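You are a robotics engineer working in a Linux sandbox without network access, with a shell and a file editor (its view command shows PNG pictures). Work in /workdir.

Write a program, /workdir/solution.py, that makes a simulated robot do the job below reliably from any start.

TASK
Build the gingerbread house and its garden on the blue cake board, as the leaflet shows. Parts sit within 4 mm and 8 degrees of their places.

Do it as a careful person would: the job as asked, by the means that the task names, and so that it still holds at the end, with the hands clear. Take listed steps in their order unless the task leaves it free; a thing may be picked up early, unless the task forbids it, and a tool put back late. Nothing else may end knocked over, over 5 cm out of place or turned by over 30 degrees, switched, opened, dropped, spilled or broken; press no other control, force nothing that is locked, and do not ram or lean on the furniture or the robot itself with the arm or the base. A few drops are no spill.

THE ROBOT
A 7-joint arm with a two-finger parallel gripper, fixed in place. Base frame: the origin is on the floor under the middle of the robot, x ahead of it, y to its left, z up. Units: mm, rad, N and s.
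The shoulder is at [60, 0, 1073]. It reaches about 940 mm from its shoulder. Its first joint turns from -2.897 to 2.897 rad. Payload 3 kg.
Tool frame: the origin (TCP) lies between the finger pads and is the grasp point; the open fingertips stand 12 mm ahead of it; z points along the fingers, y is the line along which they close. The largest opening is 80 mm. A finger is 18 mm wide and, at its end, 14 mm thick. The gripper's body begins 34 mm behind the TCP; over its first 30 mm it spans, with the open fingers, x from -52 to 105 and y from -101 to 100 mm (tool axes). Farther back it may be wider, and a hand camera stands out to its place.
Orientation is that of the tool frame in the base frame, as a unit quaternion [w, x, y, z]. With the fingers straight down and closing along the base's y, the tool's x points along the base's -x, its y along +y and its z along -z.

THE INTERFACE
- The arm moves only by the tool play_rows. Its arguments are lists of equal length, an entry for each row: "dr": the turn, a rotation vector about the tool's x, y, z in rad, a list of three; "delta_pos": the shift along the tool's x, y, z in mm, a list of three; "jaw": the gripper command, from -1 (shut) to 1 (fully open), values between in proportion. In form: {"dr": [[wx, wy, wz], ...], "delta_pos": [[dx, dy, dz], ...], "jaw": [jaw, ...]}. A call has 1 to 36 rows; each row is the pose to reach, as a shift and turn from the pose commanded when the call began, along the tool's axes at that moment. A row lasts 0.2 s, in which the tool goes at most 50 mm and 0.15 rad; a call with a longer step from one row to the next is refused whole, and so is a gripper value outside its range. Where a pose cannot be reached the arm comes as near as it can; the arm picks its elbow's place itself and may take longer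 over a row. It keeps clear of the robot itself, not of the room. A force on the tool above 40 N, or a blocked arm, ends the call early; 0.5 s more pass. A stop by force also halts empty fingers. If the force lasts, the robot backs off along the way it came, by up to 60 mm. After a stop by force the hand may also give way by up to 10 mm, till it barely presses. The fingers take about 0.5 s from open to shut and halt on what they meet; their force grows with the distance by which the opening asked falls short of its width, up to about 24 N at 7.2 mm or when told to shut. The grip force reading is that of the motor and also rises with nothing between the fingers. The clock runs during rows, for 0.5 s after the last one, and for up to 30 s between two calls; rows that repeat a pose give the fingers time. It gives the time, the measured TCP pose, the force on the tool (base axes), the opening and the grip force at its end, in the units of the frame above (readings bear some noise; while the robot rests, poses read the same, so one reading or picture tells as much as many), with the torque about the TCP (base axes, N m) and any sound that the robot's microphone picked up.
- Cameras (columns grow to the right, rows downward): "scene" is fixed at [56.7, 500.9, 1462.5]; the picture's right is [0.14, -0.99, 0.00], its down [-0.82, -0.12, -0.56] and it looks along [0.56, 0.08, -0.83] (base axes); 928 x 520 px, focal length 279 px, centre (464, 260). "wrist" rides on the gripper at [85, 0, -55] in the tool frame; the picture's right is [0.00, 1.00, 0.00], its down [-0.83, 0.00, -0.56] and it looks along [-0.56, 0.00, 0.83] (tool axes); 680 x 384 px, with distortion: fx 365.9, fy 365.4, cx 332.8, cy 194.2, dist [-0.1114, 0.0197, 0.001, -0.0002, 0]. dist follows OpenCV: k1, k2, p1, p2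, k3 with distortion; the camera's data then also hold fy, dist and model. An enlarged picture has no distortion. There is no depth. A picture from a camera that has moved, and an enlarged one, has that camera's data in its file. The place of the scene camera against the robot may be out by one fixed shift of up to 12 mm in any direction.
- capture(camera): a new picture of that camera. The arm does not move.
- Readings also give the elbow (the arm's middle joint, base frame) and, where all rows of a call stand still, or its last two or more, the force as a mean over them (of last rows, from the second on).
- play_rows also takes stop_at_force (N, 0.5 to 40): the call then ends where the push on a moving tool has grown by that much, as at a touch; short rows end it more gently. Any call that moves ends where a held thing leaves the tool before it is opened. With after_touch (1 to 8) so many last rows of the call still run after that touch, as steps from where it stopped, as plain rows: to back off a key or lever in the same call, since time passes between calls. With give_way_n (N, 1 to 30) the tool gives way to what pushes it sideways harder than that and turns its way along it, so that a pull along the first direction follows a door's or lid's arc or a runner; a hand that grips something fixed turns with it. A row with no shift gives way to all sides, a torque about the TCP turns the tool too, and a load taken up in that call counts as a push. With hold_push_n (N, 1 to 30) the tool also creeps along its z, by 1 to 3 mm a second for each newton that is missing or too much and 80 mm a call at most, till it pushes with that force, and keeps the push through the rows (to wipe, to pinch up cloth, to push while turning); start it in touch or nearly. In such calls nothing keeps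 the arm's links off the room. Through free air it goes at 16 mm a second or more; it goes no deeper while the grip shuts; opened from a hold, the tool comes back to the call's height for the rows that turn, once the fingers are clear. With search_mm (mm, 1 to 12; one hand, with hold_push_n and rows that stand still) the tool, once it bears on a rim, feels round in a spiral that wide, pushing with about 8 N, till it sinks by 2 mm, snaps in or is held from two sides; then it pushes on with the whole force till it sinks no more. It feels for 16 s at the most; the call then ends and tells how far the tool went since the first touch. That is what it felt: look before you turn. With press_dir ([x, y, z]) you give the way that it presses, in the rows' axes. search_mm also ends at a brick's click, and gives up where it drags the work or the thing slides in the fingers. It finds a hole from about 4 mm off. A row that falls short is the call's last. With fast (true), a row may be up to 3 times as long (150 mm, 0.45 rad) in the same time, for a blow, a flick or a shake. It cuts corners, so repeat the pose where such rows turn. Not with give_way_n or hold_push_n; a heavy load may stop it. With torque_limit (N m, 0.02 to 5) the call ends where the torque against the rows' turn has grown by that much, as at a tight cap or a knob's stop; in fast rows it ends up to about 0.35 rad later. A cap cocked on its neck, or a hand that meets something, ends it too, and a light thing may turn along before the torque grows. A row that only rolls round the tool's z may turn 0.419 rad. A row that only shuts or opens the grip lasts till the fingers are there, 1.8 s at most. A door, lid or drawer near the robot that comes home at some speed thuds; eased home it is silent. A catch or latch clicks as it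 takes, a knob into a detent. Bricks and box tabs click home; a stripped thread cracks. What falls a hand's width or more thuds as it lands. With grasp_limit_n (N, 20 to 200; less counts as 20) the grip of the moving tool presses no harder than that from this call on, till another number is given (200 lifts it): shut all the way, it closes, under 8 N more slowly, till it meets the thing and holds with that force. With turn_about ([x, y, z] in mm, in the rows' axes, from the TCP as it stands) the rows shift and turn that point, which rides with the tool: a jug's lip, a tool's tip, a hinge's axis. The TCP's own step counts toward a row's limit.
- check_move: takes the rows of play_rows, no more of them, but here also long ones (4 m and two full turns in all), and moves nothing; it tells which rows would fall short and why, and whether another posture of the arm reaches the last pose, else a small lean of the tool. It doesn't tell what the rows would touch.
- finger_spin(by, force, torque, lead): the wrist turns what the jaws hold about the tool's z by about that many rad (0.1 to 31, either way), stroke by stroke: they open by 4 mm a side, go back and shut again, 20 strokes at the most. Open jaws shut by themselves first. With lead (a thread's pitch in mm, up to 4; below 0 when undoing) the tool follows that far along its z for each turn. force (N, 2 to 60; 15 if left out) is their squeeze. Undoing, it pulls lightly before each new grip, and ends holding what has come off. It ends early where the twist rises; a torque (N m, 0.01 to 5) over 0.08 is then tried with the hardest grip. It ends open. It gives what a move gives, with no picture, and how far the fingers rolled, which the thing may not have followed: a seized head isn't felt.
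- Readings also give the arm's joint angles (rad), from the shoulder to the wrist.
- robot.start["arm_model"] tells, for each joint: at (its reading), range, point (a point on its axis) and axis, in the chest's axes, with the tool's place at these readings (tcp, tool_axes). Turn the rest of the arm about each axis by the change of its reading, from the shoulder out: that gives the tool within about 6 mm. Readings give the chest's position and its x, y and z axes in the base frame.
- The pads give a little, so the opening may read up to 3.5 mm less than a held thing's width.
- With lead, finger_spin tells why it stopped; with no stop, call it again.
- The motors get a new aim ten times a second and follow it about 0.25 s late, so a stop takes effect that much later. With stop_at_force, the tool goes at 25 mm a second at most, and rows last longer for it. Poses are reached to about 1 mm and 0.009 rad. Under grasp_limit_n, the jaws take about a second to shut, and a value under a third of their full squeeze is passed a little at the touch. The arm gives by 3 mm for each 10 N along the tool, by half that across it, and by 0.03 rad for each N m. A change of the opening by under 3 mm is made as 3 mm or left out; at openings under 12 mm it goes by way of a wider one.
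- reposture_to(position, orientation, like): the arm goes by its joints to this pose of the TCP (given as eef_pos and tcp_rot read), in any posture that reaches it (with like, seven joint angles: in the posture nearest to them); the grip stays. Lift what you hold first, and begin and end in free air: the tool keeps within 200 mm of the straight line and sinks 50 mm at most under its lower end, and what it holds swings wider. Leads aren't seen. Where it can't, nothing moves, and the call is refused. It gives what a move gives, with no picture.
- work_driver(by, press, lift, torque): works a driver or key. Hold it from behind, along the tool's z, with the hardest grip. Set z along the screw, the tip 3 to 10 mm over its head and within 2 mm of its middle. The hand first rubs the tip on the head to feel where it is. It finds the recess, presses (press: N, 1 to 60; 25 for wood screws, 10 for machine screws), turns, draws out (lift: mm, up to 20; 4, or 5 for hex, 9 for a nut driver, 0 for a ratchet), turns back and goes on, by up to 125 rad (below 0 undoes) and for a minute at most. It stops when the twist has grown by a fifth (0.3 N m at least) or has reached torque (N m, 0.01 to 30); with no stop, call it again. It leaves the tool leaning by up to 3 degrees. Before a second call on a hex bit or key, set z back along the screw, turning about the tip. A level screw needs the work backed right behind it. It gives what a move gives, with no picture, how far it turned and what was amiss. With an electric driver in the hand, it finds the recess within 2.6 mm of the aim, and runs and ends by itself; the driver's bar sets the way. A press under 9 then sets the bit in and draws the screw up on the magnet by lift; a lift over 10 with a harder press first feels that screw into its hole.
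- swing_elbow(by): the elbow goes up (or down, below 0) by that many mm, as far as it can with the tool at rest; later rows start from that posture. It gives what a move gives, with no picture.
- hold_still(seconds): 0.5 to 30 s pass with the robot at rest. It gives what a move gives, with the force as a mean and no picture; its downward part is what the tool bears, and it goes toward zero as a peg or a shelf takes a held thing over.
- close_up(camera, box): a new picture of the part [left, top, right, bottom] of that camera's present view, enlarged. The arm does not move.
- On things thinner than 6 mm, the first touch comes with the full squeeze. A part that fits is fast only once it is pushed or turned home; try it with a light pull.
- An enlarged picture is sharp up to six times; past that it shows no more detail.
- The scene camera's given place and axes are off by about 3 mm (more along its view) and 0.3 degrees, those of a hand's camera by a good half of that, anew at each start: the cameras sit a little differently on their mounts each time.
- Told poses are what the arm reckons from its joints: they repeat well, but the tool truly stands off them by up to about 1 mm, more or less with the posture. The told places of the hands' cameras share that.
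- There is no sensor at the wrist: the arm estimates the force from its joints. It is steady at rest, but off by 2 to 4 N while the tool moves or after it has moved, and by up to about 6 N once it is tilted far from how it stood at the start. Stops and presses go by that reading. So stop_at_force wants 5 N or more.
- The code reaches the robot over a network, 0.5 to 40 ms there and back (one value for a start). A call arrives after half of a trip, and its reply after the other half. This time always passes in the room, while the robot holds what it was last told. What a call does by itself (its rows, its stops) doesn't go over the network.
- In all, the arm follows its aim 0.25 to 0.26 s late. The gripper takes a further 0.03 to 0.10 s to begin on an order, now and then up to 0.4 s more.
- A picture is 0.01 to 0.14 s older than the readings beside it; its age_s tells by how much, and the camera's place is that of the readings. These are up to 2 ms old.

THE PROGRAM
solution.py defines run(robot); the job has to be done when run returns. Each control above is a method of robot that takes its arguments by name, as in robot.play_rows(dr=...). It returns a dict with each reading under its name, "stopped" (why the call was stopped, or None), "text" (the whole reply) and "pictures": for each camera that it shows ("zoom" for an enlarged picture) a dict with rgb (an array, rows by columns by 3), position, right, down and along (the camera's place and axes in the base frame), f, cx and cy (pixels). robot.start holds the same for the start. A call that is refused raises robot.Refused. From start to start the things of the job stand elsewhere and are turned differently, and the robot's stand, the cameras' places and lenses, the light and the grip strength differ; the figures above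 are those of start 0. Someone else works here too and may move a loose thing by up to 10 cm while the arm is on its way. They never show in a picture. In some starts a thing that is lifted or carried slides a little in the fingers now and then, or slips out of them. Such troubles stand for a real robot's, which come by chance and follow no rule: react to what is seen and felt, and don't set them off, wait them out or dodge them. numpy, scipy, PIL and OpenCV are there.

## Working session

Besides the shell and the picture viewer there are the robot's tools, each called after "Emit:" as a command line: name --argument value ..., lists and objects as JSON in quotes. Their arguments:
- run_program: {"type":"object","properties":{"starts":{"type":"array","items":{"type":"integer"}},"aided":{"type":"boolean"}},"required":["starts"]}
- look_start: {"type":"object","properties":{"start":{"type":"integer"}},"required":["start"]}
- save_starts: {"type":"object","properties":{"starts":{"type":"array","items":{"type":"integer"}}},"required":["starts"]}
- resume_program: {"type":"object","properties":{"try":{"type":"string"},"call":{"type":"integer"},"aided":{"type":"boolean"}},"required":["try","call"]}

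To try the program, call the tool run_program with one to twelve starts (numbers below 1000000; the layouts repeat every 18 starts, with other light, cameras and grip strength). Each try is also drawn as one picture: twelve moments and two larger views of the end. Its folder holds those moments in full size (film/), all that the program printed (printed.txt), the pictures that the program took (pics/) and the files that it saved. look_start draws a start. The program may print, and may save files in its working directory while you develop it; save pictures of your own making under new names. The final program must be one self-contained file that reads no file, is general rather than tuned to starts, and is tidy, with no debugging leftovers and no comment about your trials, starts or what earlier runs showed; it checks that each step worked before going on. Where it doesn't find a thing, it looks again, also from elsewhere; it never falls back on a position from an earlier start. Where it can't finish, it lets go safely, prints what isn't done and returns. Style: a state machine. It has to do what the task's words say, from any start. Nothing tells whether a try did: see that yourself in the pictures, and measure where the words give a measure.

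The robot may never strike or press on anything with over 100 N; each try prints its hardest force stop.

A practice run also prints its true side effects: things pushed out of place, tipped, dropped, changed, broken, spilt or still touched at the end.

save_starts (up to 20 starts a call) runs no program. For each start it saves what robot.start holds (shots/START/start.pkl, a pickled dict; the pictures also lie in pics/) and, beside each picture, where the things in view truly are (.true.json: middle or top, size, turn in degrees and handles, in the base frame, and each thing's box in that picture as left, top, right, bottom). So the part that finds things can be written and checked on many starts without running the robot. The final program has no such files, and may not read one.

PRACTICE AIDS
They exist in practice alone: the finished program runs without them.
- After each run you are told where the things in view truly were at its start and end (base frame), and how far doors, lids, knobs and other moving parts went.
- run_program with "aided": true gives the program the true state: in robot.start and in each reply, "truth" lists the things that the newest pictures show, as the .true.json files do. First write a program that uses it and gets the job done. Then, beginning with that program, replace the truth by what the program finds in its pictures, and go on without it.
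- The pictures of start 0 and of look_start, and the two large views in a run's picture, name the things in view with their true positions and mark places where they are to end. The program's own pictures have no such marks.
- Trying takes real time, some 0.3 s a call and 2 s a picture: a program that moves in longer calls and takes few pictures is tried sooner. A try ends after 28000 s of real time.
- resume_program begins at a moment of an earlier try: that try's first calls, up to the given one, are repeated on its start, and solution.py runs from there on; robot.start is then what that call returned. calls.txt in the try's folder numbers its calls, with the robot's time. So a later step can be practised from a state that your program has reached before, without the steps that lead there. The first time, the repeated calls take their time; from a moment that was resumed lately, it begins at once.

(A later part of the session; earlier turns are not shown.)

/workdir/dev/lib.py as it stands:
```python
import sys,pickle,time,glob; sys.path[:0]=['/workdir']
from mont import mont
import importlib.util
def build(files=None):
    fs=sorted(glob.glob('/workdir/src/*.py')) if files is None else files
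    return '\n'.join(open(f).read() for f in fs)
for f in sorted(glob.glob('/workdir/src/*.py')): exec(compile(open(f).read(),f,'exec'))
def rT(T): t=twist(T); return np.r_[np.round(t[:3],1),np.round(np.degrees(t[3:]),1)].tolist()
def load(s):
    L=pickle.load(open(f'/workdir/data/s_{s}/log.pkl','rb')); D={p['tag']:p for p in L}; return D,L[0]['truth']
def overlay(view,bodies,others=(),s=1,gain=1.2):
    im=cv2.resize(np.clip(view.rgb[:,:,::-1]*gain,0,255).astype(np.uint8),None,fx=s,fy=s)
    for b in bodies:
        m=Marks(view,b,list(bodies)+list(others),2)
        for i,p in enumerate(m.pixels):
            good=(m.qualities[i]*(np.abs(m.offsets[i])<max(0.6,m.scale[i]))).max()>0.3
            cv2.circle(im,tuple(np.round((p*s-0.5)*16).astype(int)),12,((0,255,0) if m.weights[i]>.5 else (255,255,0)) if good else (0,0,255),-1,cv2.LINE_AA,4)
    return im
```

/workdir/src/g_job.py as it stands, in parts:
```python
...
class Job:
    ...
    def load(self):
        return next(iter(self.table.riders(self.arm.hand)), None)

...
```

```bash
cd /workdir; cat dev/hyp.py; cat dev/ds.py; tail -n 3 /tmp/h0.txt; tail -n 3 /tmp/h1.txt; cat py; cat dev/wrap.py; cat dev/mk.py
```

```text
"""hyp.py k n [name]: cache fitted hypotheses for each case"""
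from ds import *
C=pickle.load(open('/workdir/data/ds.pkl','rb')); k,n=int(sys.argv[1]),int(sys.argv[2]); out={}
def rests(p,turns): return [turned(Z,CHANCE.uniform(0,7))@lying(p.shape,T,CHANCE.choice(RESTING_LEVELS)) for T in turns]
for i,c in enumerate(C):
    if i%n!=k: continue
    t,p,V=load_case(c); t0=time.time(); mid=p.centre; within=p.shape.radius+30
    if c['state']=='seek': mid,within=np.r_[mid[:2],770],220
    if c['state']=='scan': mid,within=t.board.centre,600
    cl=Clues([p],V,t.others(p),mid,within); G=[('guess',p.T)] if p.found else []
    if c['state']!='check':
        G+=[('up',T) for _,T in cl.search(rests(p,[np.eye(4)]*200),False,2)]
        G+=[('upT',T) for _,T in cl.search(rests(p,[np.eye(4)]*200),True,2)]
        G+=[('faceT',T) for _,T in cl.search(rests(p,[turned(X,np.pi/2)]*200),True,2)]
        G+=[('any',T) for _,T in cl.search(rests(p,[pose(turn=R) for R in Rotation.random(500,random_state=CHANCE).as_matrix()]),True,4)]
    t1=time.time(); H=[]
    def add(tag,T,spread,reach):
        p.T=T; s=fit(p,V,t.bodies,spread,reach); g,sh=cl.scores(p.T[None]); O=t.others(p)
        H.append(dict(tag=tag,s=s,T=p.T,g=g[0],sh=sh[0],cl=clearance(p,O,10),bur=min(o.shape.distance(apply(inverse(o.T)@p.T,p.shape.centres),5) for o in O),ok=right(c,p),ok0=right(c,p,T)))
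    for tag,T in G:
        if tag in('guess','up'): add(tag+'0',T,SNUG,3); add(tag+'1',T,SHIFTED,7)
        add(tag,T,FREE,9)
    if c['state']!='check' and H:
        b=max(H,key=lambda h:h['s']+0.3*h['g']/max(x['g'] for x in H+[dict(g=.01)])); m=np.average(p.shape.centres,0,p.shape.radii**3)
        for nm,ax in zip('xyz',(X,Y,Z)): add('flip'+nm,b['T']@pose(m,ax*np.pi)@pose(-m),FREE,9)
        add('again',b['T'],FREE,7)
    out[i]=H; print(i,c['state'],c['name'],c['truth']['tilt'],'old',c['old'],'found',[h['tag'] for h in H if h['ok']],'%.0f+%.0fs'%(t1-t0,time.time()-t1),flush=True)
    pickle.dump(out,open(f'/workdir/data/hyp{k}.pkl','wb'))
"""labelled identification cases -> data/ds.pkl"""
from rep import *
import collections
def key(n): return n.split()[-1] if 'gum' in n else n
def load_case(c,runs={}):
    if c['run'] not in runs: runs.clear(); runs[c['run']]=Run(c['run'])
    r=runs[c['run']]; t=r.table(c['snap']); p=t.parts[c['part']]; p.put(c['before'],None)
    return t,p,[r.view(i) for i in c['views']]
def right(c,p,T=None):
    T=p.T if T is None else T; tilt=np.degrees(np.arccos(np.clip(T[2,2],-1,1))); tt=c['truth']['tilt']
    d=abs(tilt-tt)
    if p.name in('candy stick','wall'): d=min(d,abs(180-tilt-tt))
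    return np.linalg.norm(apply(T,p.shape.centre)-c['truth']['centre'])<5.5 and d<13
if __name__=='__main__':
  out=[]
  for d in sorted(sum([glob.glob(f'/workdir/runs/{a}_*') for a in sys.argv[1:]],[])):
    r=Run(d); seen=collections.Counter(); order=sorted(r.V)
    for e in r.F:
        if e[6] is not None or not e[3]: continue
        v=r.V[e[3][-1]]; state=v[8]; t=r.table(e[9]); p=t.bodies[e[2]]; pi=t.parts.index(p)
        cands=[x for i in e[3] for x in r.V[i][10] or [] if key(p.name) in x['name']]
        cands=[x for x in cands if not any(o is not p and key(o.name)==key(p.name) and np.linalg.norm(o.centre-x['centre'])<9 for o in t.parts)]
        if not cands: continue
        before=v[9][e[2]][2]; mid=apply(before,p.shape.centre); x=min(cands,key=lambda x:np.linalg.norm(x['centre']-mid))
        k=(pi,state,tuple(np.round(np.array(x['centre'])/4)))
        seen[k]+=1
        if seen[k]>2 or (state=='examine' and np.linalg.norm(x['centre']-mid)>45) or (state=='seek' and np.linalg.norm((x['centre']-mid)[:2])>200): continue
        c=dict(run=d,views=e[3],state=state,snap=e[9],part=pi,before=before,truth=x,name=p.name); c['old']=right(c,p); out.append(c)
  pickle.dump(out,open('/workdir/data/ds.pkl','wb'))
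  for s in('seek','examine','scan','check'):
    for n in KINDS:
        cs=[c for c in out if c['state']==s and c['name']==n]
        if cs: print(s,n,sum(c['old'] for c in cs),'/',len(cs),[c['truth']['tilt'] for c in cs if not c['old']])
70 check dark tree 0 old True found ['guess0', 'guess1', 'guess'] 2+3s
72 scan dark tree 93 old False found ['any', 'flipz', 'again'] 7+6s
74 seek dark tree 93 old True found ['guess0', 'guess1', 'guess', 'faceT', 'any', 'flipz', 'again'] 5+11s
67 seek dark tree 48 old True found ['any', 'flipz', 'again'] 6+8s
69 seek dark tree 93 old False found ['any', 'flipz', 'again'] 5+9s
71 scan dark tree 93 old False found ['faceT', 'any', 'any', 'flipz', 'again'] 4+6s
#!/bin/bash
cd /workdir/dev; PYTHONPATH=/workdir/dev:$PYTHONPATH OMP_NUM_THREADS=1 OPENBLAS_NUM_THREADS=1 exec python3 "$@"

# ======================= development wrapper =======================
import pickle as _pk, time as _time, traceback as _tb, base64 as _b64
_LOG, _CUR = [], {'call': 0, 'state': '', 'truth': None, 'job': None, 'time': 0}
def _r(T): t = twist(T); return '[%.1f %.1f %.1f|%.1f %.1f %.1f]' % (*t[:3], *np.degrees(t[3:]))
def _name(b):
    t = _CUR['job'].table
    return getattr(b, 'name', None) or {id(t.board): 'board', id(t.rack): 'rack', id(t.tray): 'tray', id(t.leaflet): 'leaflet'}.get(id(b), '?')
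def _say(*a):
    _LOG.append(('say', ' '.join(str(x) for x in a)))
class _Proxy:
    def __init__(self, robot): self.r, self.start, self.Refused = robot, robot.start, robot.Refused
    def __getattr__(self, name):
        def call(**k):
            _CUR['call'] += 1; t = _time.time()
            try: rep = getattr(self.r, name)(**k)
            except self.r.Refused as e:
                _say('   REFUSED', name, str(e)[:200]); raise
            if rep.get('truth'): _CUR['truth'] = rep['truth']
            _CUR['time'] = rep.get('time_s', _CUR['time'])
            _LOG.append(('call', _CUR['call'], name, k, {a: b for a, b in rep.items() if a != 'pictures'}, _time.time() - t))
            if name == 'check_move':
                if 'would fall short' in rep: _say('   short', str(rep['would fall short'])[:160])
            elif name != 'close_up':
                _say('   #%d %s n%d d%s f%s w%.1f g%.0f %s' % (_CUR['call'], name[:4], len(k.get('jaw', [])), np.round(k.get('delta_pos', [[0]])[-1], 1).tolist(), rep['force'], rep['width'], rep['grasp_force'], (rep['stopped'] or '')[:90] + str(rep.get('heard', '') or '')))
            return rep
        return call
def _snap(job):
    B = job.table.bodies; idx = {id(b): i for i, b in enumerate(B)}; idx[id(job.arm.hand)] = -1
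    return [(b.local.copy(), idx[id(b.carrier)] if b.carrier else None, b.T.copy()) for b in B]
_look, _fit, _locate = Arm.look, fit, Table.locate
def _look2(self, camera='wrist', box=None):
    v = _look(self, camera, box); v.id = _CUR['call']
    _LOG.append(('view', v.id, v.T.copy(), v.focal, v.middle, self.T.copy(), self.width, self.gains, _CUR['state'], _snap(_CUR['job']), _CUR['truth']))
    return v
Arm.look = _look2
def _truth_err(b):
    c = b.centre; best = min(_CUR['truth'] or [], key=lambda t: np.linalg.norm(c - t['centre']), default=None)
    if best is None or np.linalg.norm(c - best['centre']) > 12: return ''
    return ' err%s %.0f t%s' % (np.round(c - best['centre'], 1).tolist(), np.degrees(wrapped(2 * (heading(b.T[:3, 0]) - rad(best['yaw']))) / 2), best['tilt'])
def fit(body, views, others, spread, reach, riders=(), frame=None):
    before = body.T; s = _fit(body, views, others, spread, reach, riders, frame)
    if not _CUR.get('quiet'):
        F = before if frame is None else frame
        _say('  fit %s %s %.2f %s%s' % (_name(body), [v.id for v in views], s, _r(inverse(F) @ body.T @ inverse(before) @ F), _truth_err(body)))
        _LOG.append(('fit', _name(body), _CUR['job'].table.bodies.index(body), [v.id for v in views], s, before, np.array(spread), reach, frame, _snap(_CUR['job'])))
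    _CUR['best'] = max(_CUR.get('best', 0), s); _CUR.setdefault('all', []).append(s)
    return s
def _locate2(self, body, *a, **k):
    _CUR['quiet'], _CUR['best'] = True, 0; ok = _locate(self, body, *a, **k); _CUR['quiet'] = False
    _say('  locate', _name(body), [v.id for v in a[0]], ok, '%.2f' % _CUR['best'], _r(body.T), _truth_err(body)); return ok
Table.locate = _locate2
_refit_held = Table.refit_held
def _rh(self, part, squash, views, pads):
    before = part.T; _CUR['quiet'], _CUR['best'], _CUR['all'] = True, 0, []; r = _refit_held(self, part, squash, views, pads); _CUR['quiet'] = False
    _say('  held', part.name, [v.id for v in views], 'as %.2f best %.2f' % (_CUR['all'][0], _CUR['best']), 'MOVED ' + _r(inverse(pads) @ part.T @ inverse(before) @ pads) if gap(before, part.T)[0] > 0.01 else '', _truth_err(part)); return r
Table.refit_held = _rh
_identify = Table.identify
def _id2(self, part, views, guesses):
    _CUR['quiet'], _CUR['best'], _CUR['all'] = True, 0, []; ok = _identify(self, part, views, guesses); _CUR['quiet'] = False
    seat = _CUR['job'].plan.seated if _CUR['job'].plan else NOWHERE
    _say('  ident', part.name, [v.id for v in views], ok, np.round(_CUR['all'], 2).tolist(), _r(inverse(seat) @ part.T) if gap(seat, part.T)[0] < 20 else 'at' + _r(part.T), _truth_err(part))
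    _LOG.append(('fit', part.name, self.bodies.index(part), [v.id for v in views], _CUR['best'], part.T, None, 0, None, _snap(_CUR['job']))); return ok
Table.identify = _id2
def _state(job):
    P = job.table.parts; S = [s for st in job.steps for s in st]; plan = job.plan
    d = dict(snap=_snap(job), seats=[(P.index(s.part) if s.part else None, s.tries) for s in S], corr=job.arm.correction, cloth=job.table.cloth.astype(np.int16) if len(_LOG) and _CUR['state'] in ('choose', 'seek') else None, gains=job.arm.gains, opening=job.arm.opening, plan=None)
    if plan: d['plan'] = {**vars(plan), 'part': P.index(plan.part), 'seat': S.index(plan.seat) if plan.seat in S else 0, 'grip': vars(plan.grip)}
    return _pk.loads(_pk.dumps(d))
def _restore(job, d):
    B, P, S = job.table.bodies, job.table.parts, [s for st in job.steps for s in st]
    for b, (local, c, _) in zip(B, d['snap']): b.carrier, b.local = (None if c is None else job.arm.hand if c < 0 else B[c]), local
    for s, (p, n) in zip(S, d['seats']): s.part, s.tries = (None if p is None else P[p]), n
    job.arm.correction, job.arm.gains, job.arm.opening = d['corr'], d['gains'], d['opening']
    job.table.cloth = d['cloth'].astype(float) if d.get('cloth') is not None else job.table.cloth; job.part = P[d['plan']['part']] if d['plan'] else None
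    job.gates = list(S[d['plan']['seat']].gates) if d['plan'] else []
    if d['plan']: p = d['plan']; p.pop('drop', 0); job.plan = Plan(**{**p, 'part': P[p['part']], 'seat': S[p['seat']], 'grip': Grip(**p['grip'])})
def run(robot):
    job = _CUR['job'] = Job(_Proxy(robot)); state = job.find_board; t0 = _time.time(); _CUR['truth'] = robot.start.get('truth')
    if _RESUME:
        name, _CUR['call'], d = _pk.loads(_b64.b64decode(_RESUME)); _restore(job, d); state = getattr(job, name)
    try:
        while state:
            n = _CUR['state'] = state.__name__; p = job.plan
            extra = ''
            if n == 'approach': extra = '%s grip %s%s open %.0f/%.0f try %d' % (p.part.name, _r(p.grip.pose @ inverse(pointing(0))), ' LEAN%.0f' % np.degrees(twist(p.grip.tipped)[3]) if p.grip.span > p.grip.width else '', p.pick_opening, p.place_opening, p.seat.tries)
            if n in ('release', 'check'): extra = p.part.name + ' off ' + _r(inverse(p.seated) @ p.part.T)
            _say('%s @%d t%.0f real%.0f %s' % (n.upper(), _CUR['call'], _CUR['time'], _time.time() - t0, extra))
            _LOG.append(('state', n, _CUR['call'], _state(job)))
            if n == 'choose' and sum(bool(s.part) for st in job.steps for s in st) >= _STOP: break
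            state = state()
    except Exception:
        print(_tb.format_exc()[-900:]); _say(_tb.format_exc())
    finally:
        _LOG.append(('state', 'end', _CUR['call'], _state(job)))
        _pk.dump(_LOG, open('log.pkl', 'wb')); open('trace.txt', 'w').write('\n'.join(e[1] for e in _LOG if e[0] == 'say') + '\n')
        print('real %.0f s, sim %.0f s, calls %d' % (_time.time() - t0, _CUR['time'], _CUR['call']))
"""mk.py final | dev [stop=N] [resume=RUN:CALL]"""
import sys,glob,pickle,base64
src='\n'.join(open(f).read() for f in sorted(glob.glob('/workdir/src/*.py')))
opt=dict(a.split('=') for a in sys.argv[2:])
if sys.argv[1]=='dev':
    res=''
    if 'resume' in opt:
        run,call=opt['resume'].split(':'); L=pickle.load(open(glob.glob(f'/workdir/runs/{run}*/log.pkl')[0],'rb'))
        ev=[e for e in L if e[0]=='state' and e[2]==int(call)]; e=ev[int(opt.get('k',0))]
        res=base64.b64encode(pickle.dumps((opt.get('state',e[1]),e[2],e[3]))).decode(); print('resume at',e[1])
    src+=open('/workdir/dev/wrap.py').read()+f'\n_STOP={opt.get("stop",99)}\n_RESUME={res!r}\n'
    if 'extra' in opt: src+=open(opt['extra']).read()
open('/workdir/solution.py','w').write(src); compile(src,'s','exec'); print(len(src.splitlines()),'lines')
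```

```bash
cd /workdir; cat > dev/t1.py <<'E'
import pickle,collections
C=pickle.load(open('/workdir/data/ds.pkl','rb')); print(len(C)); print(collections.Counter((c['state']) for c in C))
E
./py t1.py; cat /tmp/h0.txt /tmp/h1.txt | sort -n | cut -c1-150 | grep -v check; cat dev/rep.py; cat dev/fin.py; cat dev/dry.py
```

```text
314
Counter({'seek': 109, 'examine': 98, 'check': 86, 'scan': 21})
2 seek wall 0 old True found ['up0', 'up1', 'up', 'up0', 'up1', 'up', 'upT', 'upT', 'any', 'any', 'flipx', 'flipy', 'flipz', 'again'] 4+7s
3 examine wall 0 old True found ['guess0', 'guess1', 'guess', 'up1', 'up', 'upT', 'upT', 'any', 'any', 'flipx', 'flipy', 'flipz', 'again'] 3+7s
5 seek wall 0 old True found ['up1', 'up', 'up1', 'up', 'upT', 'upT', 'any', 'any', 'flipx', 'flipy', 'flipz', 'again'] 5+10s
6 examine wall 0 old True found ['guess0', 'guess1', 'guess', 'up1', 'up', 'up1', 'up', 'any', 'any', 'flipx', 'flipy', 'flipz', 'again'] 4+8s
8 seek door 79 old True found ['upT', 'upT', 'faceT', 'any', 'any', 'flipz', 'again'] 6+6s
9 examine door 79 old True found ['guess0', 'guess1', 'guess', 'upT', 'faceT', 'any', 'any', 'flipz', 'again'] 4+6s
13 seek roof 52 old False found ['faceT', 'any', 'flipz', 'again'] 6+11s
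14 seek roof 0 old False found ['guess0', 'guess1', 'guess', 'up0', 'up1', 'up', 'up0', 'up1', 'up', 'upT', 'flipx', 'flipy'] 6+16s
15 examine roof 0 old True found ['up0', 'up1', 'up', 'up0', 'upT', 'flipz', 'again'] 4+12s
17 scan roof 48 old False found ['any', 'flipz', 'again'] 6+9s
18 scan roof 48 old False found [] 8+7s
19 seek dark tree 78 old True found ['upT', 'faceT', 'any', 'flipz', 'again'] 6+10s
20 examine dark tree 78 old True found ['guess0', 'guess1', 'guess', 'flipz', 'again'] 4+6s
21 seek dark tree 88 old True found ['faceT', 'any', 'flipz', 'again'] 5+10s
22 examine dark tree 88 old True found ['guess0', 'guess1', 'guess', 'flipz', 'again'] 4+11s
24 seek dark tree 88 old True found ['guess0', 'guess1', 'guess', 'faceT', 'faceT', 'any', 'flipz', 'again'] 6+10s
25 examine dark tree 88 old True found ['guess0', 'guess1', 'guess', 'flipz', 'again'] 3+10s
26 seek pale tree 63 old False found ['any', 'flipz', 'again'] 5+9s
27 scan pale tree 63 old False found ['upT'] 5+6s
28 scan pale tree 63 old True found [] 8+8s
29 examine pale tree 63 old True found ['guess0', 'guess1', 'guess', 'any', 'any', 'flipz', 'again'] 3+11s
31 seek fence 74 old True found ['upT', 'faceT', 'any', 'any', 'flipz', 'again'] 6+7s
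32 examine fence 74 old True found ['guess0', 'guess1', 'guess', 'upT', 'upT', 'faceT', 'any', 'any', 'flipz', 'again'] 3+9s
33 seek fence 0 old True found ['guess0', 'guess1', 'guess', 'up1', 'up', 'up1', 'up', 'upT', 'upT', 'faceT', 'any', 'any', 'flipx', 'flipy'] 4+7s
34 examine fence 0 old True found ['guess0', 'guess1', 'guess', 'up1', 'up', 'up', 'upT', 'upT', 'any', 'any', 'flipz', 'again'] 3+6s
38 seek candy stick 14 old True found ['guess'] 5+2s
39 examine candy stick 14 old True found ['guess0', 'guess1', 'guess', 'up', 'up', 'upT', 'upT', 'faceT', 'any', 'any', 'any', 'any', 'flipx', 'flipy'
40 seek candy stick 90 old True found ['faceT', 'faceT', 'flipx', 'flipy', 'flipz', 'again'] 6+4s
41 examine candy stick 90 old True found ['guess0', 'guess1', 'guess', 'faceT', 'faceT', 'any', 'any', 'any', 'any', 'flipx', 'flipy', 'flipz', 'again
42 seek candy stick 90 old True found ['faceT', 'faceT', 'any', 'flipx', 'flipy', 'flipz', 'again'] 6+3s
43 examine candy stick 90 old True found ['guess0', 'guess1', 'guess', 'faceT', 'faceT', 'any', 'any', 'any', 'flipx', 'flipy', 'flipz', 'again'] 3+4s
47 seek candy stick 90 old False found ['guess0', 'guess1', 'guess', 'faceT', 'faceT', 'any', 'any', 'flipx', 'flipy', 'flipz', 'again'] 5+2s
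51 seek wall 23 old False found ['any', 'any', 'flipx', 'flipy', 'flipz', 'again'] 5+6s
52 seek wall 22 old True found ['faceT', 'flipx', 'flipy', 'flipz', 'again'] 4+5s
53 examine wall 22 old True found ['guess0', 'guess1', 'guess', 'upT', 'any', 'flipx', 'flipy', 'flipz', 'again'] 3+4s
54 seek wall 22 old True found ['guess0', 'guess1', 'guess', 'up', 'up', 'upT', 'flipx', 'flipy', 'flipz', 'again'] 4+6s
55 examine wall 22 old True found ['guess0', 'guess1', 'guess', 'upT', 'flipx', 'flipy', 'flipz', 'again'] 4+6s
56 seek door 90 old True found ['upT', 'faceT', 'any', 'any', 'flipz', 'again'] 5+5s
57 examine door 90 old True found ['guess0', 'guess1', 'guess', 'faceT', 'faceT', 'any', 'any', 'flipz', 'again'] 3+3s
61 seek roof 5 old True found ['up1', 'up', 'upT', 'flipx', 'flipy'] 4+15s
62 examine roof 5 old True found ['guess0', 'guess1', 'guess', 'up1', 'up', 'up1', 'upT', 'flipz', 'again'] 3+8s
64 seek roof 12 old True found ['up', 'up', 'upT', 'any', 'flipx', 'flipy'] 4+15s
65 examine roof 12 old True found ['guess0', 'guess1', 'guess', 'up0', 'up1', 'up', 'upT', 'any', 'flipz', 'again'] 4+13s
67 seek dark tree 48 old True found ['any', 'flipz', 'again'] 6+8s
68 examine dark tree 48 old True found ['guess0', 'guess1', 'guess', 'upT', 'flipz', 'again'] 4+8s
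69 seek dark tree 93 old False found ['any', 'flipz', 'again'] 5+9s
71 scan dark tree 93 old False found ['faceT', 'any', 'any', 'flipz', 'again'] 4+6s
72 scan dark tree 93 old False found ['any', 'flipz', 'again'] 7+6s
73 examine dark tree 93 old True found ['any', 'any', 'flipz', 'again'] 3+9s
74 seek dark tree 93 old True found ['guess0', 'guess1', 'guess', 'faceT', 'any', 'flipz', 'again'] 5+11s
75 examine dark tree 93 old True found ['guess0', 'guess1', 'guess', 'any', 'any', 'flipz', 'again'] 4+9s
76 seek pale tree 125 old False found ['any', 'any', 'flipz', 'again'] 5+10s
77 seek pale tree 125 old False found ['any', 'flipz', 'again'] 5+8s
78 seek fence 0 old True found ['guess0', 'guess1', 'guess', 'up1', 'up', 'up1', 'up', 'upT', 'upT', 'faceT', 'any', 'any', 'flipz', 'again'] 6+8s
80 seek fence 79 old True found ['upT', 'upT', 'faceT', 'any', 'any', 'any', 'flipz', 'again'] 5+9s
from lib import *
import json,os
from PIL import Image
class Run:
    def __init__(s,run):
        s.dir=glob.glob(f'/workdir/runs/{run}*')[0] if not os.path.isdir(run) else run
        s.L=pickle.load(open(s.dir+'/log.pkl','rb')); s.V={e[1]:e for e in s.L if e[0]=='view'}; s.C={e[1]:e for e in s.L if e[0]=='call'}
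        s.F=[e for e in s.L if e[0]=='fit']; s.S=[e for e in s.L if e[0]=='state']
        s.files=dict(zip(sorted(s.V),sorted(glob.glob(s.dir+'/pics/*_zoom.png'),key=lambda f:int(os.path.basename(f).split('_')[0]))[-len(s.V):]))
    def view(s,i):
        e=s.V[i]; f=s.files[i]; p=json.load(open(f[:-3]+'json')); p['rgb']=np.array(Image.open(f).convert('RGB'))
        v=View(p,Body(hand_shape(round(e[6])),e[5]),gains=e[7]); v.T=e[2]; v.id=i; return v
    def table(s,snap,hand=None):
        t=Table(); B=t.bodies
        for b,(local,c,T) in zip(B,snap):
            if c is None or c<0: b.carrier,b.local=None,T
            else: b.carrier,b.local=B[c],local
        return t
    def after(s,i):
        f=[e for e in s.F if max(e[3])==i or i in e[3][-2:]]
        return s.table(f[-1][9] if f else s.V[i][9])
if __name__=='__main__':
    # rep.py RUN cols scale ids... (prefix r = raw)
    r=Run(sys.argv[1]); ims=[]
    for a in sys.argv[4:]:
        i=int(a.lstrip('r')); v=r.view(i); t=r.after(i)
        im=np.clip(v.rgb[:,:,::-1]*1.2,0,255).astype(np.uint8) if a[0]=='r' else overlay(v,[b for b in t.bodies[1:] if b.found],[TABLE])
        cv2.putText(im,str(i),(5,18),0,0.55,(0,255,255),1); ims.append(im)
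    mont(ims,'/workdir/m.png',int(sys.argv[2]),float(sys.argv[3]))
"""offline views of a run that has no log"""
from rep import *
class Fin:
    def __init__(s,run):
        s.dir=glob.glob(f'/workdir/runs/{run}*')[0]
        calls=[int(l.split()[0]) for l in open(s.dir+'/calls.txt') if 'close_up' in l]
        s.files=dict(zip(calls,sorted(glob.glob(s.dir+'/pics/*zoom.png'),key=lambda f:int(os.path.basename(f).split('_')[0]))))
        s.corr,s.gains=np.eye(4),np.ones(3); s.calls=calls
    def view(s,i,width=40):
        f=s.files[i]; p=json.load(open(f[:-3]+'json')); p['rgb']=np.array(Image.open(f).convert('RGB'))
        v=View(p,None,s.corr,s.gains); v.id=i
        w=next(c for c in s.calls[::-1] if c<=i and json.load(open(s.files[c][:-3]+'json'))['f']<400)
        q=json.load(open(s.files[w][:-3]+'json')); R=Rotation.from_matrix(np.c_[q['right'],q['down'],q['along']]).as_matrix()
        v.hand=Body(hand_shape(width),pose(q['position'],R)@inverse(CAMERA)); return v
    def start(s):
        f=f'/workdir/data/fin_{os.path.basename(s.dir)}.pkl'; t=Table()
        if not os.path.exists(f):
            c=s.calls[1:]; V=[s.view(c[0],80)]; assert t.locate(t.board,V,V[0].on_level(V[0].middle[None],750)[0],600)
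            s.gains=white_balance(t.board,V); V=[s.view(i,80) for i in c[:7]]; m=t.board.centre
            t.locate(t.leaflet,V[:2],m,450); fit(t.board,V[:1]+V[2:5],t.bodies,FLAT,10); s.corr=calibrate(t.board,V[:1]+V[2:5],t.bodies)
            V=[s.view(i,80) for i in c[:7]]; V=V[:1]+V[5:]
            for b in (t.rack,*t.riders(None),t.tray): t.locate(b,V,m,600)
            t.map_cloth(V); B=t.bodies
            pickle.dump((s.corr,s.gains,t.cloth,[(b.local,B.index(b.carrier) if b.carrier else None,b.T) for b in B]),open(f,'wb'))
        s.corr,s.gains,cloth,snap=pickle.load(open(f,'rb')); t=Run.table(None,snap); t.cloth=cloth; return t
def built(t,n):
    S=[x for st in leaflet_steps(t.board) for x in st]; used=[]
    for x in S[:n]:
        p=next(p for p in t.parts if p.name==x.name and p not in used); p.put(x.T,t.board); x.part=p; used.append(p)
    return S
def st(p): return '%s c%s tilt %.0f dir %s'%(p.name,np.round(p.centre,1),np.degrees(np.arccos(min(p.T[2,2],1))),np.round(p.T[:2,2],2))
"""dry.py first last starts... : offline plans for steps first..last"""
from rep import *
SRC={**{s:'025_start%d'%s for s in (0,4,6,8,9,10,14,15)},**{s:'024_start%d'%s for s in (1,2,3,5,7)},**{s:'027_start%d'%s for s in (11,12,13,16,17)}}
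def first_table(s):
    f=f'/workdir/data/snap_{s}.pkl'
    if not os.path.exists(f):
        L=pickle.load(open(f'/workdir/runs/{SRC[s]}/log.pkl','rb')); S=[e for e in L if e[0]=='state' and e[1] in('choose','_exp')]
        pickle.dump(S[0][3]['snap'],open(f,'wb'))
    return Run.table(None,pickle.load(open(f,'rb')))
def descr(p):
    pk,pl=p.pick(),p.place()
    return '%s t%.0f/%.0f z%.0f s%.0f/%.0f b%.1f/%.1f o%.0f/%.0f%s'%(p.part.name[:3],np.degrees(np.arccos(min(1,-pk[2,2]))),np.degrees(np.arccos(min(1,-pl[2,2]))),apply(p.grip.pose@PADS,[0,0,0])[2],max(posture(pk)[0],posture(p.pick(HOVER))[0]),posture(pl)[0],posture(pk)[1],posture(pl)[1],p.pick_opening-p.grip.width,p.place_opening-p.grip.width,(' L%.0f'%np.degrees(twist(p.grip.tipped)[3]) if p.grip.span>p.grip.width else '')+' w%g'%p.grip.width)
def ok(p): return strain(p.pick(HOVER))<np.inf and strain(p.place(HOVER))<np.inf
class J(Job):
    def __init__(s,t): s.table=t
    def first_workable(s,c): return next((p for p in itertools.islice(c,60) if ok(p)),None)
if __name__=='__main__':
  a,b=int(sys.argv[1]),int(sys.argv[2])
  for s in map(int,sys.argv[3:] or range(18)):
    t=first_table(s); steps=leaflet_steps(t.board); out=[]; t0=time.time(); used=[]; j=J(t)
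    for k,step in enumerate(steps[:b+1]):
        n=0
        while any(not x.part for x in step) and n<8:
            n+=1; seats=[x for x in step if not x.part]; parts=[p for p in t.parts if p not in used and p.name in [x.name for x in seats]]
            if k<a:
                seat=seats[0]; p=next(p for p in parts if p.name==seat.name); p.put(seat.T,t.board); seat.part=p; used.append(p); continue
            q=next(filter(None,map(j.first_workable,j.ways(parts,seats))),None)
            if not q: out.append('NONE '+seats[0].name); break
            q.part.put(q.seated,None if q.seat.base is TABLE else q.seat.base)
            if q.seat in seats: q.seat.part=q.part; used.append(q.part)
            else: out.append('PARK '+descr(q)+' at r%.0f'%radius(q.part.centre))
    print(s,'; '.join(out),'%.0fs'%(time.time()-t0),flush=True)
```

```bash
cd /workdir; cat dev/tr.sh dev/ev.sh dev/sum.sh; ls runs | grep -E "^039"; dev/tr.sh 039_start145 425 560 | cut -c1-190 | head -120
```

```text
#!/bin/bash
# tr.sh RUN FROM TO : trace without settle rows
awk -v a=$2 -v b=$3 '{ if (match($0,/[@#][0-9]+/)) c=substr($0,RSTART+1,RLENGTH-1)+0; if (c>=a && c<=b) print }' /workdir/runs/$1*/trace.txt | grep -v -E "play n[12] .* g[0-9]+ $" | sed -e 's/: the force on the tool changed.*//' -e 's/, /,/g' -e 's/-0\.0/0/g' -e 's/\b0\.0/0/g'| cut -c1-140
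#!/bin/bash
# ev.sh RUNNO : unusual events of every start
for d in /workdir/runs/$1_*; do r=$(basename $d); echo -n "${r#*_}: "; /workdir/dev/sum.sh $r 400 | awk '
/^AP/{ if($3=="dark"||$3=="pale"||$3=="candy"||$4=="gumdrop") p=$3"-"$4; else p=$3; t=""; if(/LEAN/) t=t" lean"; if(/try [2-9]/) t=t" try"$NF; if(!/try/) t=t" park"; if(t!="") printf "%s%s%s; ", p,$2,t; next}
/^short/{n++;next}
/^BACK_OFF/{printf "B(%s%s) ",p,$2; next}
/^(SEEK|LOST|PUT|SET_|Trace|INSP)/{printf "%s(%s%s) ",$1,p,$2; next}
/^SCAN/{printf "SCAN%s ",$2; next}
/False/{printf "False "; next}
/left the tool|REFU|thud|crash/{printf "[%s] ",substr($0,length($0)-30); next}
END{print "short x" n+0}'; done
#!/bin/bash
# sum.sh RUN : one line per event
grep -E "^(APPR|LOST|FINI|SEEK|PUT|BACK|SET_|SURV|INSP|Trace)|ident|short|stopped|REFU|MOVED|crack|thud|snap" /workdir/runs/$1*/trace.txt | sed -e 's/: the force on the tool changed[^.]*//' -e 's/; the commanded.*//' -e 's/, /,/g' -e 's/-0\.0\b/0/g' -e 's/\b0\.0\b/0/g' -e 's/ real[0-9]*//' -e 's/ t[0-9]* / /' -e 's/ (1 is at the shoulder)//' -e 's/another posture.*//' -e 's/stopped in row/STOP/' -e 's/APPROACH/AP/' -e 's/ drop 0 / /' -e 's/ try 0//' -e 's/ grip / /' -e 's/ True / /' -e 's/^ *//' -e 's/ err\[.*//' | cut -c1-${2:-110}
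039_start142
039_start143
039_start144
039_start145
039_start146
039_start147
   #428 play n26 d[-85.4,-67.9,4.4] f[0,0,-1.3] w41.9 g0 
  ident roof [426,430] True [0.93,0.93,0.93,0.92,0.46,0.93,0.22,0.34,0.93,0.14,0.17,0.31,0.14,0.17,0.19,0.17,0.19,0.21,0.18,0.2,0.24,0.16,0.
CHOOSE @430 t849 real1762 
APPROACH @431 t849 real1780 roof grip [8.3 0 21.0|0 0 0] open 42/42 try 1
   #432 play n3 d[0,0,0] f[0,0.1,-1.3] w41.9 g0 
   #434 play n16 d[-32.7,-3.6,43.3] f[1.1,-0.3,-1.0] w41.9 g0 
   #435 play n15 d[-16.8,27.9,36.5] f[1.6,-0.3,-1.1] w41.9 g0 
  fit board [436,437] 0.86 [-0.7 0.6 0.8|0 -0.1 -0.1] err[-1.3,2.1,1.4] -0 t0
  fit roof [436,437] 0.91 [0 -0.1 0.3|-0.3 0.1 0.1] err[-0.6,1.7,1.4] -0 t7
GRASP @437 t871 real1793 
   #438 play n3 d[0.7,4.5,38.5] f[0,0.4,-0.3] w41.9 g0 
  fit roof [439,440] 0.95 [0 -0.1 0.2|-0.1 -0.1 0] err[-0.6,1.7,1.6] -0 t7
   #442 play n10 d[0,3.4,29.4] f[-0.1,-0.6,0.2] w41.9 g0 
   #443 play n3 d[0,0,0] f[-0.1,-0.6,0.3] w30.7 g0 
   #444 play n3 d[0,0,0] f[0.1,-0.5,0.1] w27.8 g12 
LIFT @444 t879 real1809 
   #445 play n6 d[0,-1.8,-15.9] f[-0.8,0,-2.1] w27.8 g12 
   #446 play n5 d[0,-2.9,-24.8] f[0.4,-1.1,-2.2] w27.8 g12 
CARRY @446 t883 real1816 
   #448 play n24 d[98.4,-2.6,-26.5] f[12.9,-5.8,10.2] w27.8 g11 
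   #449 play n23 d[-3.1,81.4,-52.2] f[4.7,2.3,-3.1] w28.2 g11 
  held roof [450] as 0.16 best 0.18  
  fit board [450] 03 [0.1 -0.5 0.1|0 0 -0.2]
   #452 play n16 d[90.3,61.0,-67.0] f[1.7,0.3,-3.9] w27.5 g10 
   #453 play n16 d[96.8,0.3,-87.1] f[1.3,1.1,-2.9] w27.5 g9 
   #456 play n16 d[-24.3,-59.2,-6.4] f[0.9,-0.3,-2.0] w27.5 g9 
  fit board [454,457] 08 [3.3 -0.2 -0.1|0 0 1.9]
  locate board [454,457] True 0.64 [458.8 424.0 754.0|0 0 -30.7]  err[-1.2,0,0.6] 0 t0
   #459 play n24 d[-189.3,157.5,176.4] f[-0.9,-0.8,-1.9] w27.5 g10 
   #460 swin n0 d[0] f[-0.9,-0.8,-1.9] w27.5 g9 
  held roof [461] as 0.14 best 0.24  
  fit board [461] 0.36 [0.4 0.3 0.3|0 0 0] err[-0.7,0.1,1.0] 0 t0
INSERT @461 t918 real1941 
   #462 play n6 d[-3.3,0,21.9] f[-3.4,3.0,1.6] w27.8 g9 
  held roof [463] as 0.19 best 0.25  
  fit board [463] 0.39 [0.2 0.3 0.1|0 0 0] err[-0.8,0.2,0.7] 0 t0
   #467 play n11 d[-2.3,0,15.0] f[-1.9,0,-0.8] w28.2 g14 stopped in row 10
  held roof [468] as 0.19 best 0.20  
  fit board [468] 0.41 [0.4 -0.2 0.1|0 0 0] err[-0.9,-0.3,0.7] 0 t0
BACK_OFF @468 t928 real1977 
   #469 play n8 d[4.5,0,-29.7] f[0.8,-0.4,-3.3] w28.2 g14 
  held roof [470] as 0.12 best 0.16  
  fit board [470] 0.37 [0.5 0.5 0.4|0 0 0] err[-0.5,0.2,1.0] 0 t0
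INSERT @470 t932 real1988 
   #471 play n6 d[-3.3,0,21.9] f[-0.4,0,-1.5] w28.2 g13 
  held roof [472] as 0.14 best 0.20  
  fit board [472] 0.42 [0.5 0.2 0.1|0 0 0] err[-0.7,-0.1,0.7] 0 t0
   #473 play n10 d[-2.2,0,14.8] f[0,1.9,0] w27.8 g13 stopped in row 10
  held roof [474] as 0.16 best 0.22  
  fit board [474] 0.45 [-0.2 -0.4 0|0 0 0] err[-1.1,-0.4,0.6] 0 t0
BACK_OFF @474 t939 real2010 
   #475 play n8 d[4.7,-0.2,-31.2] f[1.2,0.1,-3.4] w27.8 g12 
  held roof [476] as 0.12 best 0.21  
  fit board [476] 0.37 [0.3 0.7 0.4|0 0 -0.1] err[-0.5,0.1,1.1] 0 t0
INSERT @476 t944 real2023 
   #477 play n6 d[-3.2,0.1,21.5] f[0.9,0.8,-1.8] w27.8 g12 
  held roof [478] as 0.14 best 0.20  
  fit board [478] 0.43 [0.3 0.3 0.1|0 0 0] err[-0.7,-0.2,0.8] 0 t0
   #480 play n10 d[-2.0,0,13.6] f[-0.4,-0.1,-0.1] w27.8 g12 stopped in row 10
  held roof [481] as 0.16 best 0.23  
  fit board [481] 0.44 [0 -0.2 0.1|0 0 0] err[-0.9,-0.4,0.8] 0 t0
BACK_OFF @481 t952 real2045 
   #482 play n8 d[4.6,0.1,-30.7] f[1.1,0.3,-3.9] w27.8 g12 
  held roof [483] as 0.15 best 0.22  
  fit board [483] 0.39 [0.2 0.7 0.4|0 0 -0.1] err[-0.4,0.1,1.0] 0 t0
INSERT @483 t956 real2057 
   #484 play n6 d[-3.2,-0.1,21.5] f[0.7,1.4,-2.7] w27.8 g12 
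  held roof [485] as 0.15 best 0.22  
  fit board [485] 0.42 [-0.4 0.4 0.1|0 0 0] err[-1.0,0.1,0.8] 0 t0
   #487 play n11 d[-2.4,0,15.6] f[0.2,1.0,-1.8] w27.8 g11 stopped in row 11
  held roof [488] as 0.16 best 0.23  
  fit board [488] 0.45 [-0.1 0.1 0.3|0 0 0] err[-0.9,-0.3,0.9] 0 t0
BACK_OFF @488 t964 real2082 
   #489 play n8 d[4.9,-0.1,-31.5] f[0.7,-0.9,-4.6] w27.5 g11 
  held roof [490] as 0.18 best 0.21  
  fit board [490] 0.38 [0.3 0.3 0.3|0 0 -0.1] err[-0.5,-0.1,1.0] 0 t0
INSERT @490 t968 real2095 
   #491 play n6 d[-3.6,0.1,23.1] f[0.3,0,-1.0] w27.5 g12 
  held roof [492] as 0.17 best 0.20  
  fit board [492] 0.43 [0 0.3 0.1|0 0 0] err[-0.8,0,0.7] 0 t0
   #494 play n10 d[-2.2,0,14.4] f[-0.1,1.2,-0.2] w27.5 g11 stopped in row 10
  held roof [495] as 0.18 best 0.26  
  fit board [495] 0.43 [0 -0.1 0.3|0 0 0] err[-0.9,-0.1,0.9] 0 t0
BACK_OFF @495 t976 real2120 
   #496 play n8 d[4.7,-0.2,-31.5] f[0.4,0.4,-3.1] w27.5 g12 
  held roof [497] as 0.16 best 0.23  
  fit board [497] 0.37 [0.3 0.5 0.2|0 0 -0.1] err[-0.3,0.2,0.9] 0 t0
INSERT @497 t980 real2131 
   #498 play n6 d[-3.4,0.1,22.5] f[0.5,1.7,-1.9] w27.5 g12 
  held roof [499] as 0.17 best 0.22  
  fit board [499] 0.41 [0.3 0.1 0.2|0 0 0] err[-0.5,-0.2,0.9] 0 t0
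   #501 play n11 d[-2.3,0,15.1] f[-0.7,2.5,-0.2] w27.5 g11 stopped in row 10
  held roof [502] as 0.21 best 0.27  
  fit board [502] 0.44 [0.1 -0.1 0.1|0 0 -0.1] err[-0.8,-0.3,0.8] 0 t0
BACK_OFF @502 t987 real2152 
   #503 play n8 d[4.6,0,-31.2] f[1.6,0.2,-3.4] w27.5 g11 
  held roof [504] as 0.21 best 0.26  
  fit board [504] 0.38 [0.1 0.5 0.2|0 0 0] err[-0.5,0.1,0.8] 0 t0
INSERT @504 t990 real2162 
   #505 play n6 d[-3.3,0,22.0] f[0.4,0.9,-2.4] w27.5 g11 
  held roof [506] as 0.21 best 0.25  
  fit board [506] 0.43 [0.1 0 0.2|0 0 0] err[-0.7,-0.4,0.8] 0 t0
   #508 play n9 d[-2.0,0,13.1] f[0,0.3,-1.8] w27.5 g12 stopped in row 9
  held roof [509] as 0.23 best 0.29  
  fit board [509] 0.45 [0.1 0 0.2|0 0 0] err[-0.6,-0.5,0.9] 0 t0
BACK_OFF @509 t998 real2184 
   #510 play n9 d[4.8,-0.2,-32.2] f[1.8,0.2,-4.5] w27.2 g10 
  held roof [511] as 0.20 best 0.27  
  fit board [511] 0.38 [0 0.5 0.2|0 0 0] err[-0.4,0,0.8] 0 t0
INSERT @511 t1001 real2195 
   #512 play n6 d[-3.4,0.1,22.1] f[1.3,1.2,-1.8] w27.2 g11 
  held roof [513] as 0.23 best 0.26  
  fit board [513] 0.42 [-0.1 0.6 0.1|0 0 0] err[-0.5,0.1,0.8] 0 t0
   #515 play n12 d[-2.6,0,16.9] f[0.3,0.7,-1.9] w27.5 g11 stopped in row 11
  held roof [516] as 0.25 best 0.32  
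  fit board [516] 0.45 [0.2 -0.5 0.2|0 0 0] err[-0.6,-0.4,0.8] 0 t0
BACK_OFF @516 t1009 real2216 
   #517 play n8 d[4.7,-0.1,-31.6] f[1.8,0.4,-3.9] w27.2 g11 
  held roof [518] as 0.25 best 0.28  
  fit board [518] 0.39 [-0.1 0.7 0.3|0 0 0] err[-0.3,0.2,1.0] 0 t0
```

```bash
cd /workdir; dev/tr.sh 039_start145 330 428 | cut -c1-170 | grep -v "^   #" | head -40; ./py rep.py 039_start145 3 0.75 r436 r439 r450 r454 r457 r461
```

```text
  ident door [331,336] True [0.83,0.83,0.82,0.41,0.43,0.46,0,0,0,0.17,0.22,0.22,0,0,0,0,0,0,0,0,0,0,0,0,0.38,0.4,0.41,0.37,0.46,0.42] at[474
CHOOSE @336 t599 real1266 
SEEK @336 t599 real1277 
  fit board [339,342,346] 0.77 [0.1 0 0|-0.1 0 0] err[-0.2,1.0,0.6] -0 t0
  ident door [339,342,346] True [0.83,0.84,0.84,0.26,0.26,0.26,0.27,0.27,0.29,0.46,0.48,0.83,0.58,0.76,0.83,0.32,0.38,0.45,0.4,0.4,0.4,0.17,
EXAMINE @346 t635 real1341 
  ident door [350,355] True [0.82,0.82,0.8,0.41,0.43,0.46,0,0,0,0,0,0,0,0,0,0,0,0,0,0,0,0,0,0,0.35,0.41,0.4,0.36,0.44,0.46] at[474.5 424.0 7
CHOOSE @355 t658 real1384 
SEEK @355 t658 real1398 
  fit board [358,361,365] 0.78 [0 -0.2 -0.1|-0.1 0 0] err[-0.3,0.9,0.6] -0 t0
  ident door [358,361,365] True [0.82,0.83,0.83,0.22,0.27,0.3,0.18,0.27,0.32,0.54,0.64,0.82,0.31,0.44,0.43,0.37,0.39,0.42,0.3,0.32,0.4,0.38,
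EXAMINE @365 t693 real1455 
  ident door [369,373] True [0.78,0.78,0.78,0.42,0.43,0.45,0,0,0,0,0,0,0,0,0,0,0,0,0,0,0,0,0,0,0.36,0.36,0.42,0.28,0.38,0.39] at[474.3 424.3
CHOOSE @373 t714 real1497 
SEEK @373 t714 real1506 
  fit board [376,379,383] 0.77 [0 0 -0.1|0 0 0] err[-0.2,0.8,0.5] -0 t0
  ident door [376,379,383] True [0.8,0.8,0.81,0.19,0.3,0.31,0.19,0.24,0.27,0.44,0.49,0.8,0.5,0.56,0.8,0.64,0.64,0.68,0.37,0.38,0.42,0.23,0.4
EXAMINE @383 t744 real1557 
  ident door [387,391] True [0.78,0.8,0.78,0.44,0.43,0.45,0,0,0,0,0,0,0,0,0,0,0,0,0,0,0,0.19,0.24,0.29,0.37,0.39,0.41,0.2,0.39,0.41] at[474.
CHOOSE @391 t762 real1589 
FINISH @391 t762 real1589 
SKIP door [474.6 424.0 760.5|29.3 100.8 90.8] tilt 90 on board tries 10
CHOOSE @391 t762 real1589 
APPROACH @392 t762 real1599 roof grip [7.2 0 23.3|-34.3 0 176.7] open 42/42 try 1
  fit roof [396,397] 0.94 [0.7 0.9 -0.9|0.2 0.2 -0.1] err[0,0.4,1.9] 0 t0
  fit roof [396,397] 0.94 [0 0 0.8|0.1 0.2 0] err[0,0.4,1.8] 0 t0
GRASP @397 t775 real1608 
  fit roof [399,400] 0.94 [0.1 -0.1 -0.1|0.2 0 0] err[0,0.3,1.7] 0 t0
  fit roof [396,397,399,400] 0.95 [-0.1 0 0|0 0.1 0] err[0,0.4,1.7] 0 t0
  fit roof [396,397,399,400] 0.95 [0 0 0.6|0.1 0.2 0] err[0,0.4,1.7] 0 t0
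LIFT @405 t786 real1628 
CARRY @407 t789 real1636 
DROP roof at 168 mm,z 863
LOST @410 t793 real1644 
SEEK @412 t797 real1650 
  fit board [415,418,422] 0.73 [-0.9 -0.4 -0.2|-0.1 0 -0.1] err[-1.1,1.2,0.5] -0 t0
  ident roof [415,418,422] True [06,06,07,0,01,02,0.11,0.12,0.14,0.84,0.51,0.86,0.34,0.43,0.86,0.2,0.22,0.27,0.22,0.26,0.26,0.12,0.13,0.16,0
EXAMINE @422 t814 real1707 
  ident roof [426,430] True [0.93,0.93,0.93,0.92,0.46,0.93,0.22,0.34,0.93,0.14,0.17,0.31,0.14,0.17,0.19,0.17,0.19,0.21,0.18,0.2,0.24,0.16,0.
```

View /workdir/m.png

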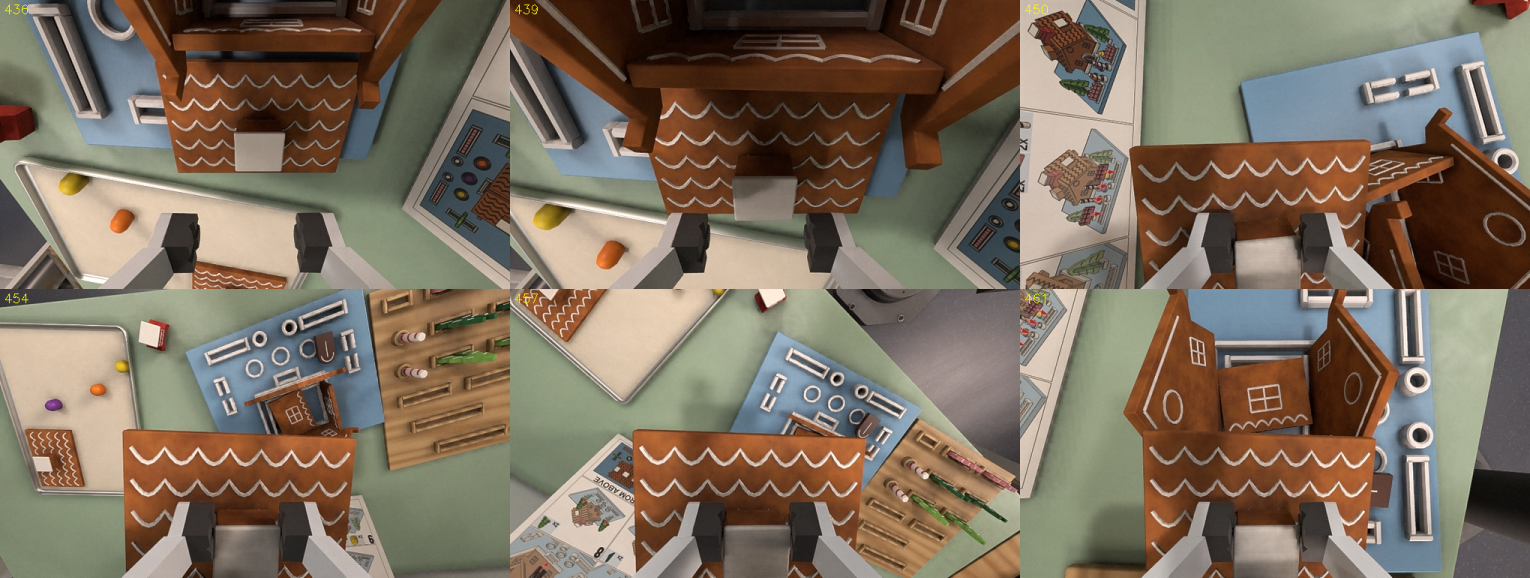

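```bash
cd /workdir; grep -n -E "^(APPR|LOST|FINI|SEEK|DROP|SKIP|SCAN|EXAM)|ident" runs/039_start143/trace.txt | grep -n -i -A6 -B2 "chimney" | cut -c1-120 | sed -e 's/\[0\.[0-9, .]*\]//' | head -40; grep "ident chimney" runs/039_start143/trace.txt | sed -e 's/True \[[^]]*\]//' | head; cat /tmp/h0.txt /tmp/h1.txt | wc -l
```

```text
76-511:APPROACH @553 t1217 real2583 roof grip [7.7 0.0 23.4|-18.8 0.0 179.0] open 42/42 try 3
77-547:  ident roof [582, 583, 586, 587] True  [0.3 0.1 0.3|0.1 -0.5 0.2]  err[-0.0, 0.0, 0.1] -1 t38
78:549:APPROACH @588 t1280 real2679 chimney grip [0.0 0.0 35.0|0.0 0.0 0.0] open 40/40 try 1
79:566:DROP chimney at 59 mm, z 821
80-569:LOST @604 t1302 real2716 
81-572:SEEK @606 t1306 real2722 
82:578:  ident chimney [609, 612, 616] True [0.09, 0.71, 0.71, 0.01, 0.01, 0.01, 0.0, 0.0, 0.0, 0.69, 0.71, 0.71, 0.69, 
83-579:EXAMINE @616 t1323 real2757 
84:582:  ident chimney [620, 624] True [0.74, 0.75, 0.75, 0.73, 0.76, 0.75, 0.74, 0.75, 0.75, 0.13, 0.14, 0.16, 0.13, 0.
85-584:SEEK @624 t1343 real2795 
86:590:  ident chimney [627, 630, 634] True [0.68, 0.68, 0.68, 0.67, 0.68, 0.68, 0.67, 0.68, 0.68, 0.05, 0.14, 0.15, 0.0
87-591:EXAMINE @634 t1369 real2842 
88:594:  ident chimney [638, 642] True [0.75, 0.75, 0.75, 0.75, 0.76, 0.75, 0.74, 0.76, 0.75, 0.09, 0.12, 0.16, 0.1, 0.1
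89-596:SEEK @642 t1389 real2878 
90:602:  ident chimney [645, 648, 652] True [0.69, 0.68, 0.68, 0.67, 0.69, 0.68, 0.68, 0.7, 0.7, 0.13, 0.13, 0.15, 0.12,
91-603:EXAMINE @652 t1414 real2928 
92:606:  ident chimney [656, 660] True [0.76, 0.76, 0.76, 0.71, 0.76, 0.76, 0.72, 0.76, 0.76, 0.09, 0.1, 0.13, 0.06, 0.1
93-608:SEEK @660 t1436 real2969 
94:614:  ident chimney [663, 666, 670] True [0.68, 0.68, 0.68, 0.69, 0.69, 0.7, 0.69, 0.69, 0.7, 0.06, 0.12, 0.11, 0.06,
95-615:EXAMINE @670 t1462 real3017 
96:618:  ident chimney [674, 678] True [0.75, 0.76, 0.76, 0.7, 0.75, 0.76, 0.7, 0.75, 0.76, 0.06, 0.1, 0.19, 0.08, 0.16,
97-620:FINISH @678 t1483 real3066 
98:621:SKIP chimney [635.2 102.9 743.1|-0.1 -0.0 -105.8] tilt 0 on None tries 10
99-623:APPROACH @679 t1483 real3080 dark tree grip [0.0 0.0 54.0|0.0 0.0 -90.0] open 48/48 try 1
100-644:DROP dark tree at 38 mm, z 859
101-647:LOST @701 t1524 real3126 
102-650:SEEK @703 t1528 real3131 
103-657:  ident dark tree [707, 710, 714] True [0.07, 0.11, 0.11, 0.0, 0.01, 0.01, 0.0, 0.0, 0.0, 0.19, 0.23, 0.24, 0.19
104-658:EXAMINE @714 t1548 real3168 
  ident chimney [609, 612, 616]  at[635.1 103.0 742.3|0.2 0.2 76.2] 
  ident chimney [620, 624]  at[635.2 103.2 743.0|0.1 0.3 74.3] 
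  ident chimney [627, 630, 634]  at[634.9 103.0 743.0|0.0 0.3 75.2] 
  ident chimney [638, 642]  at[635.2 103.0 743.4|0.0 0.2 74.3] 
  ident chimney [645, 648, 652]  at[635.0 103.1 743.4|-0.0 0.2 74.9] 
  ident chimney [656, 660]  at[635.0 103.1 743.6|0.0 0.2 74.4] 
  ident chimney [663, 666, 670]  at[635.3 103.1 742.3|-0.1 0.0 -104.6] 
  ident chimney [674, 678]  at[635.2 102.9 743.1|-0.1 -0.0 -105.8] 
115
```

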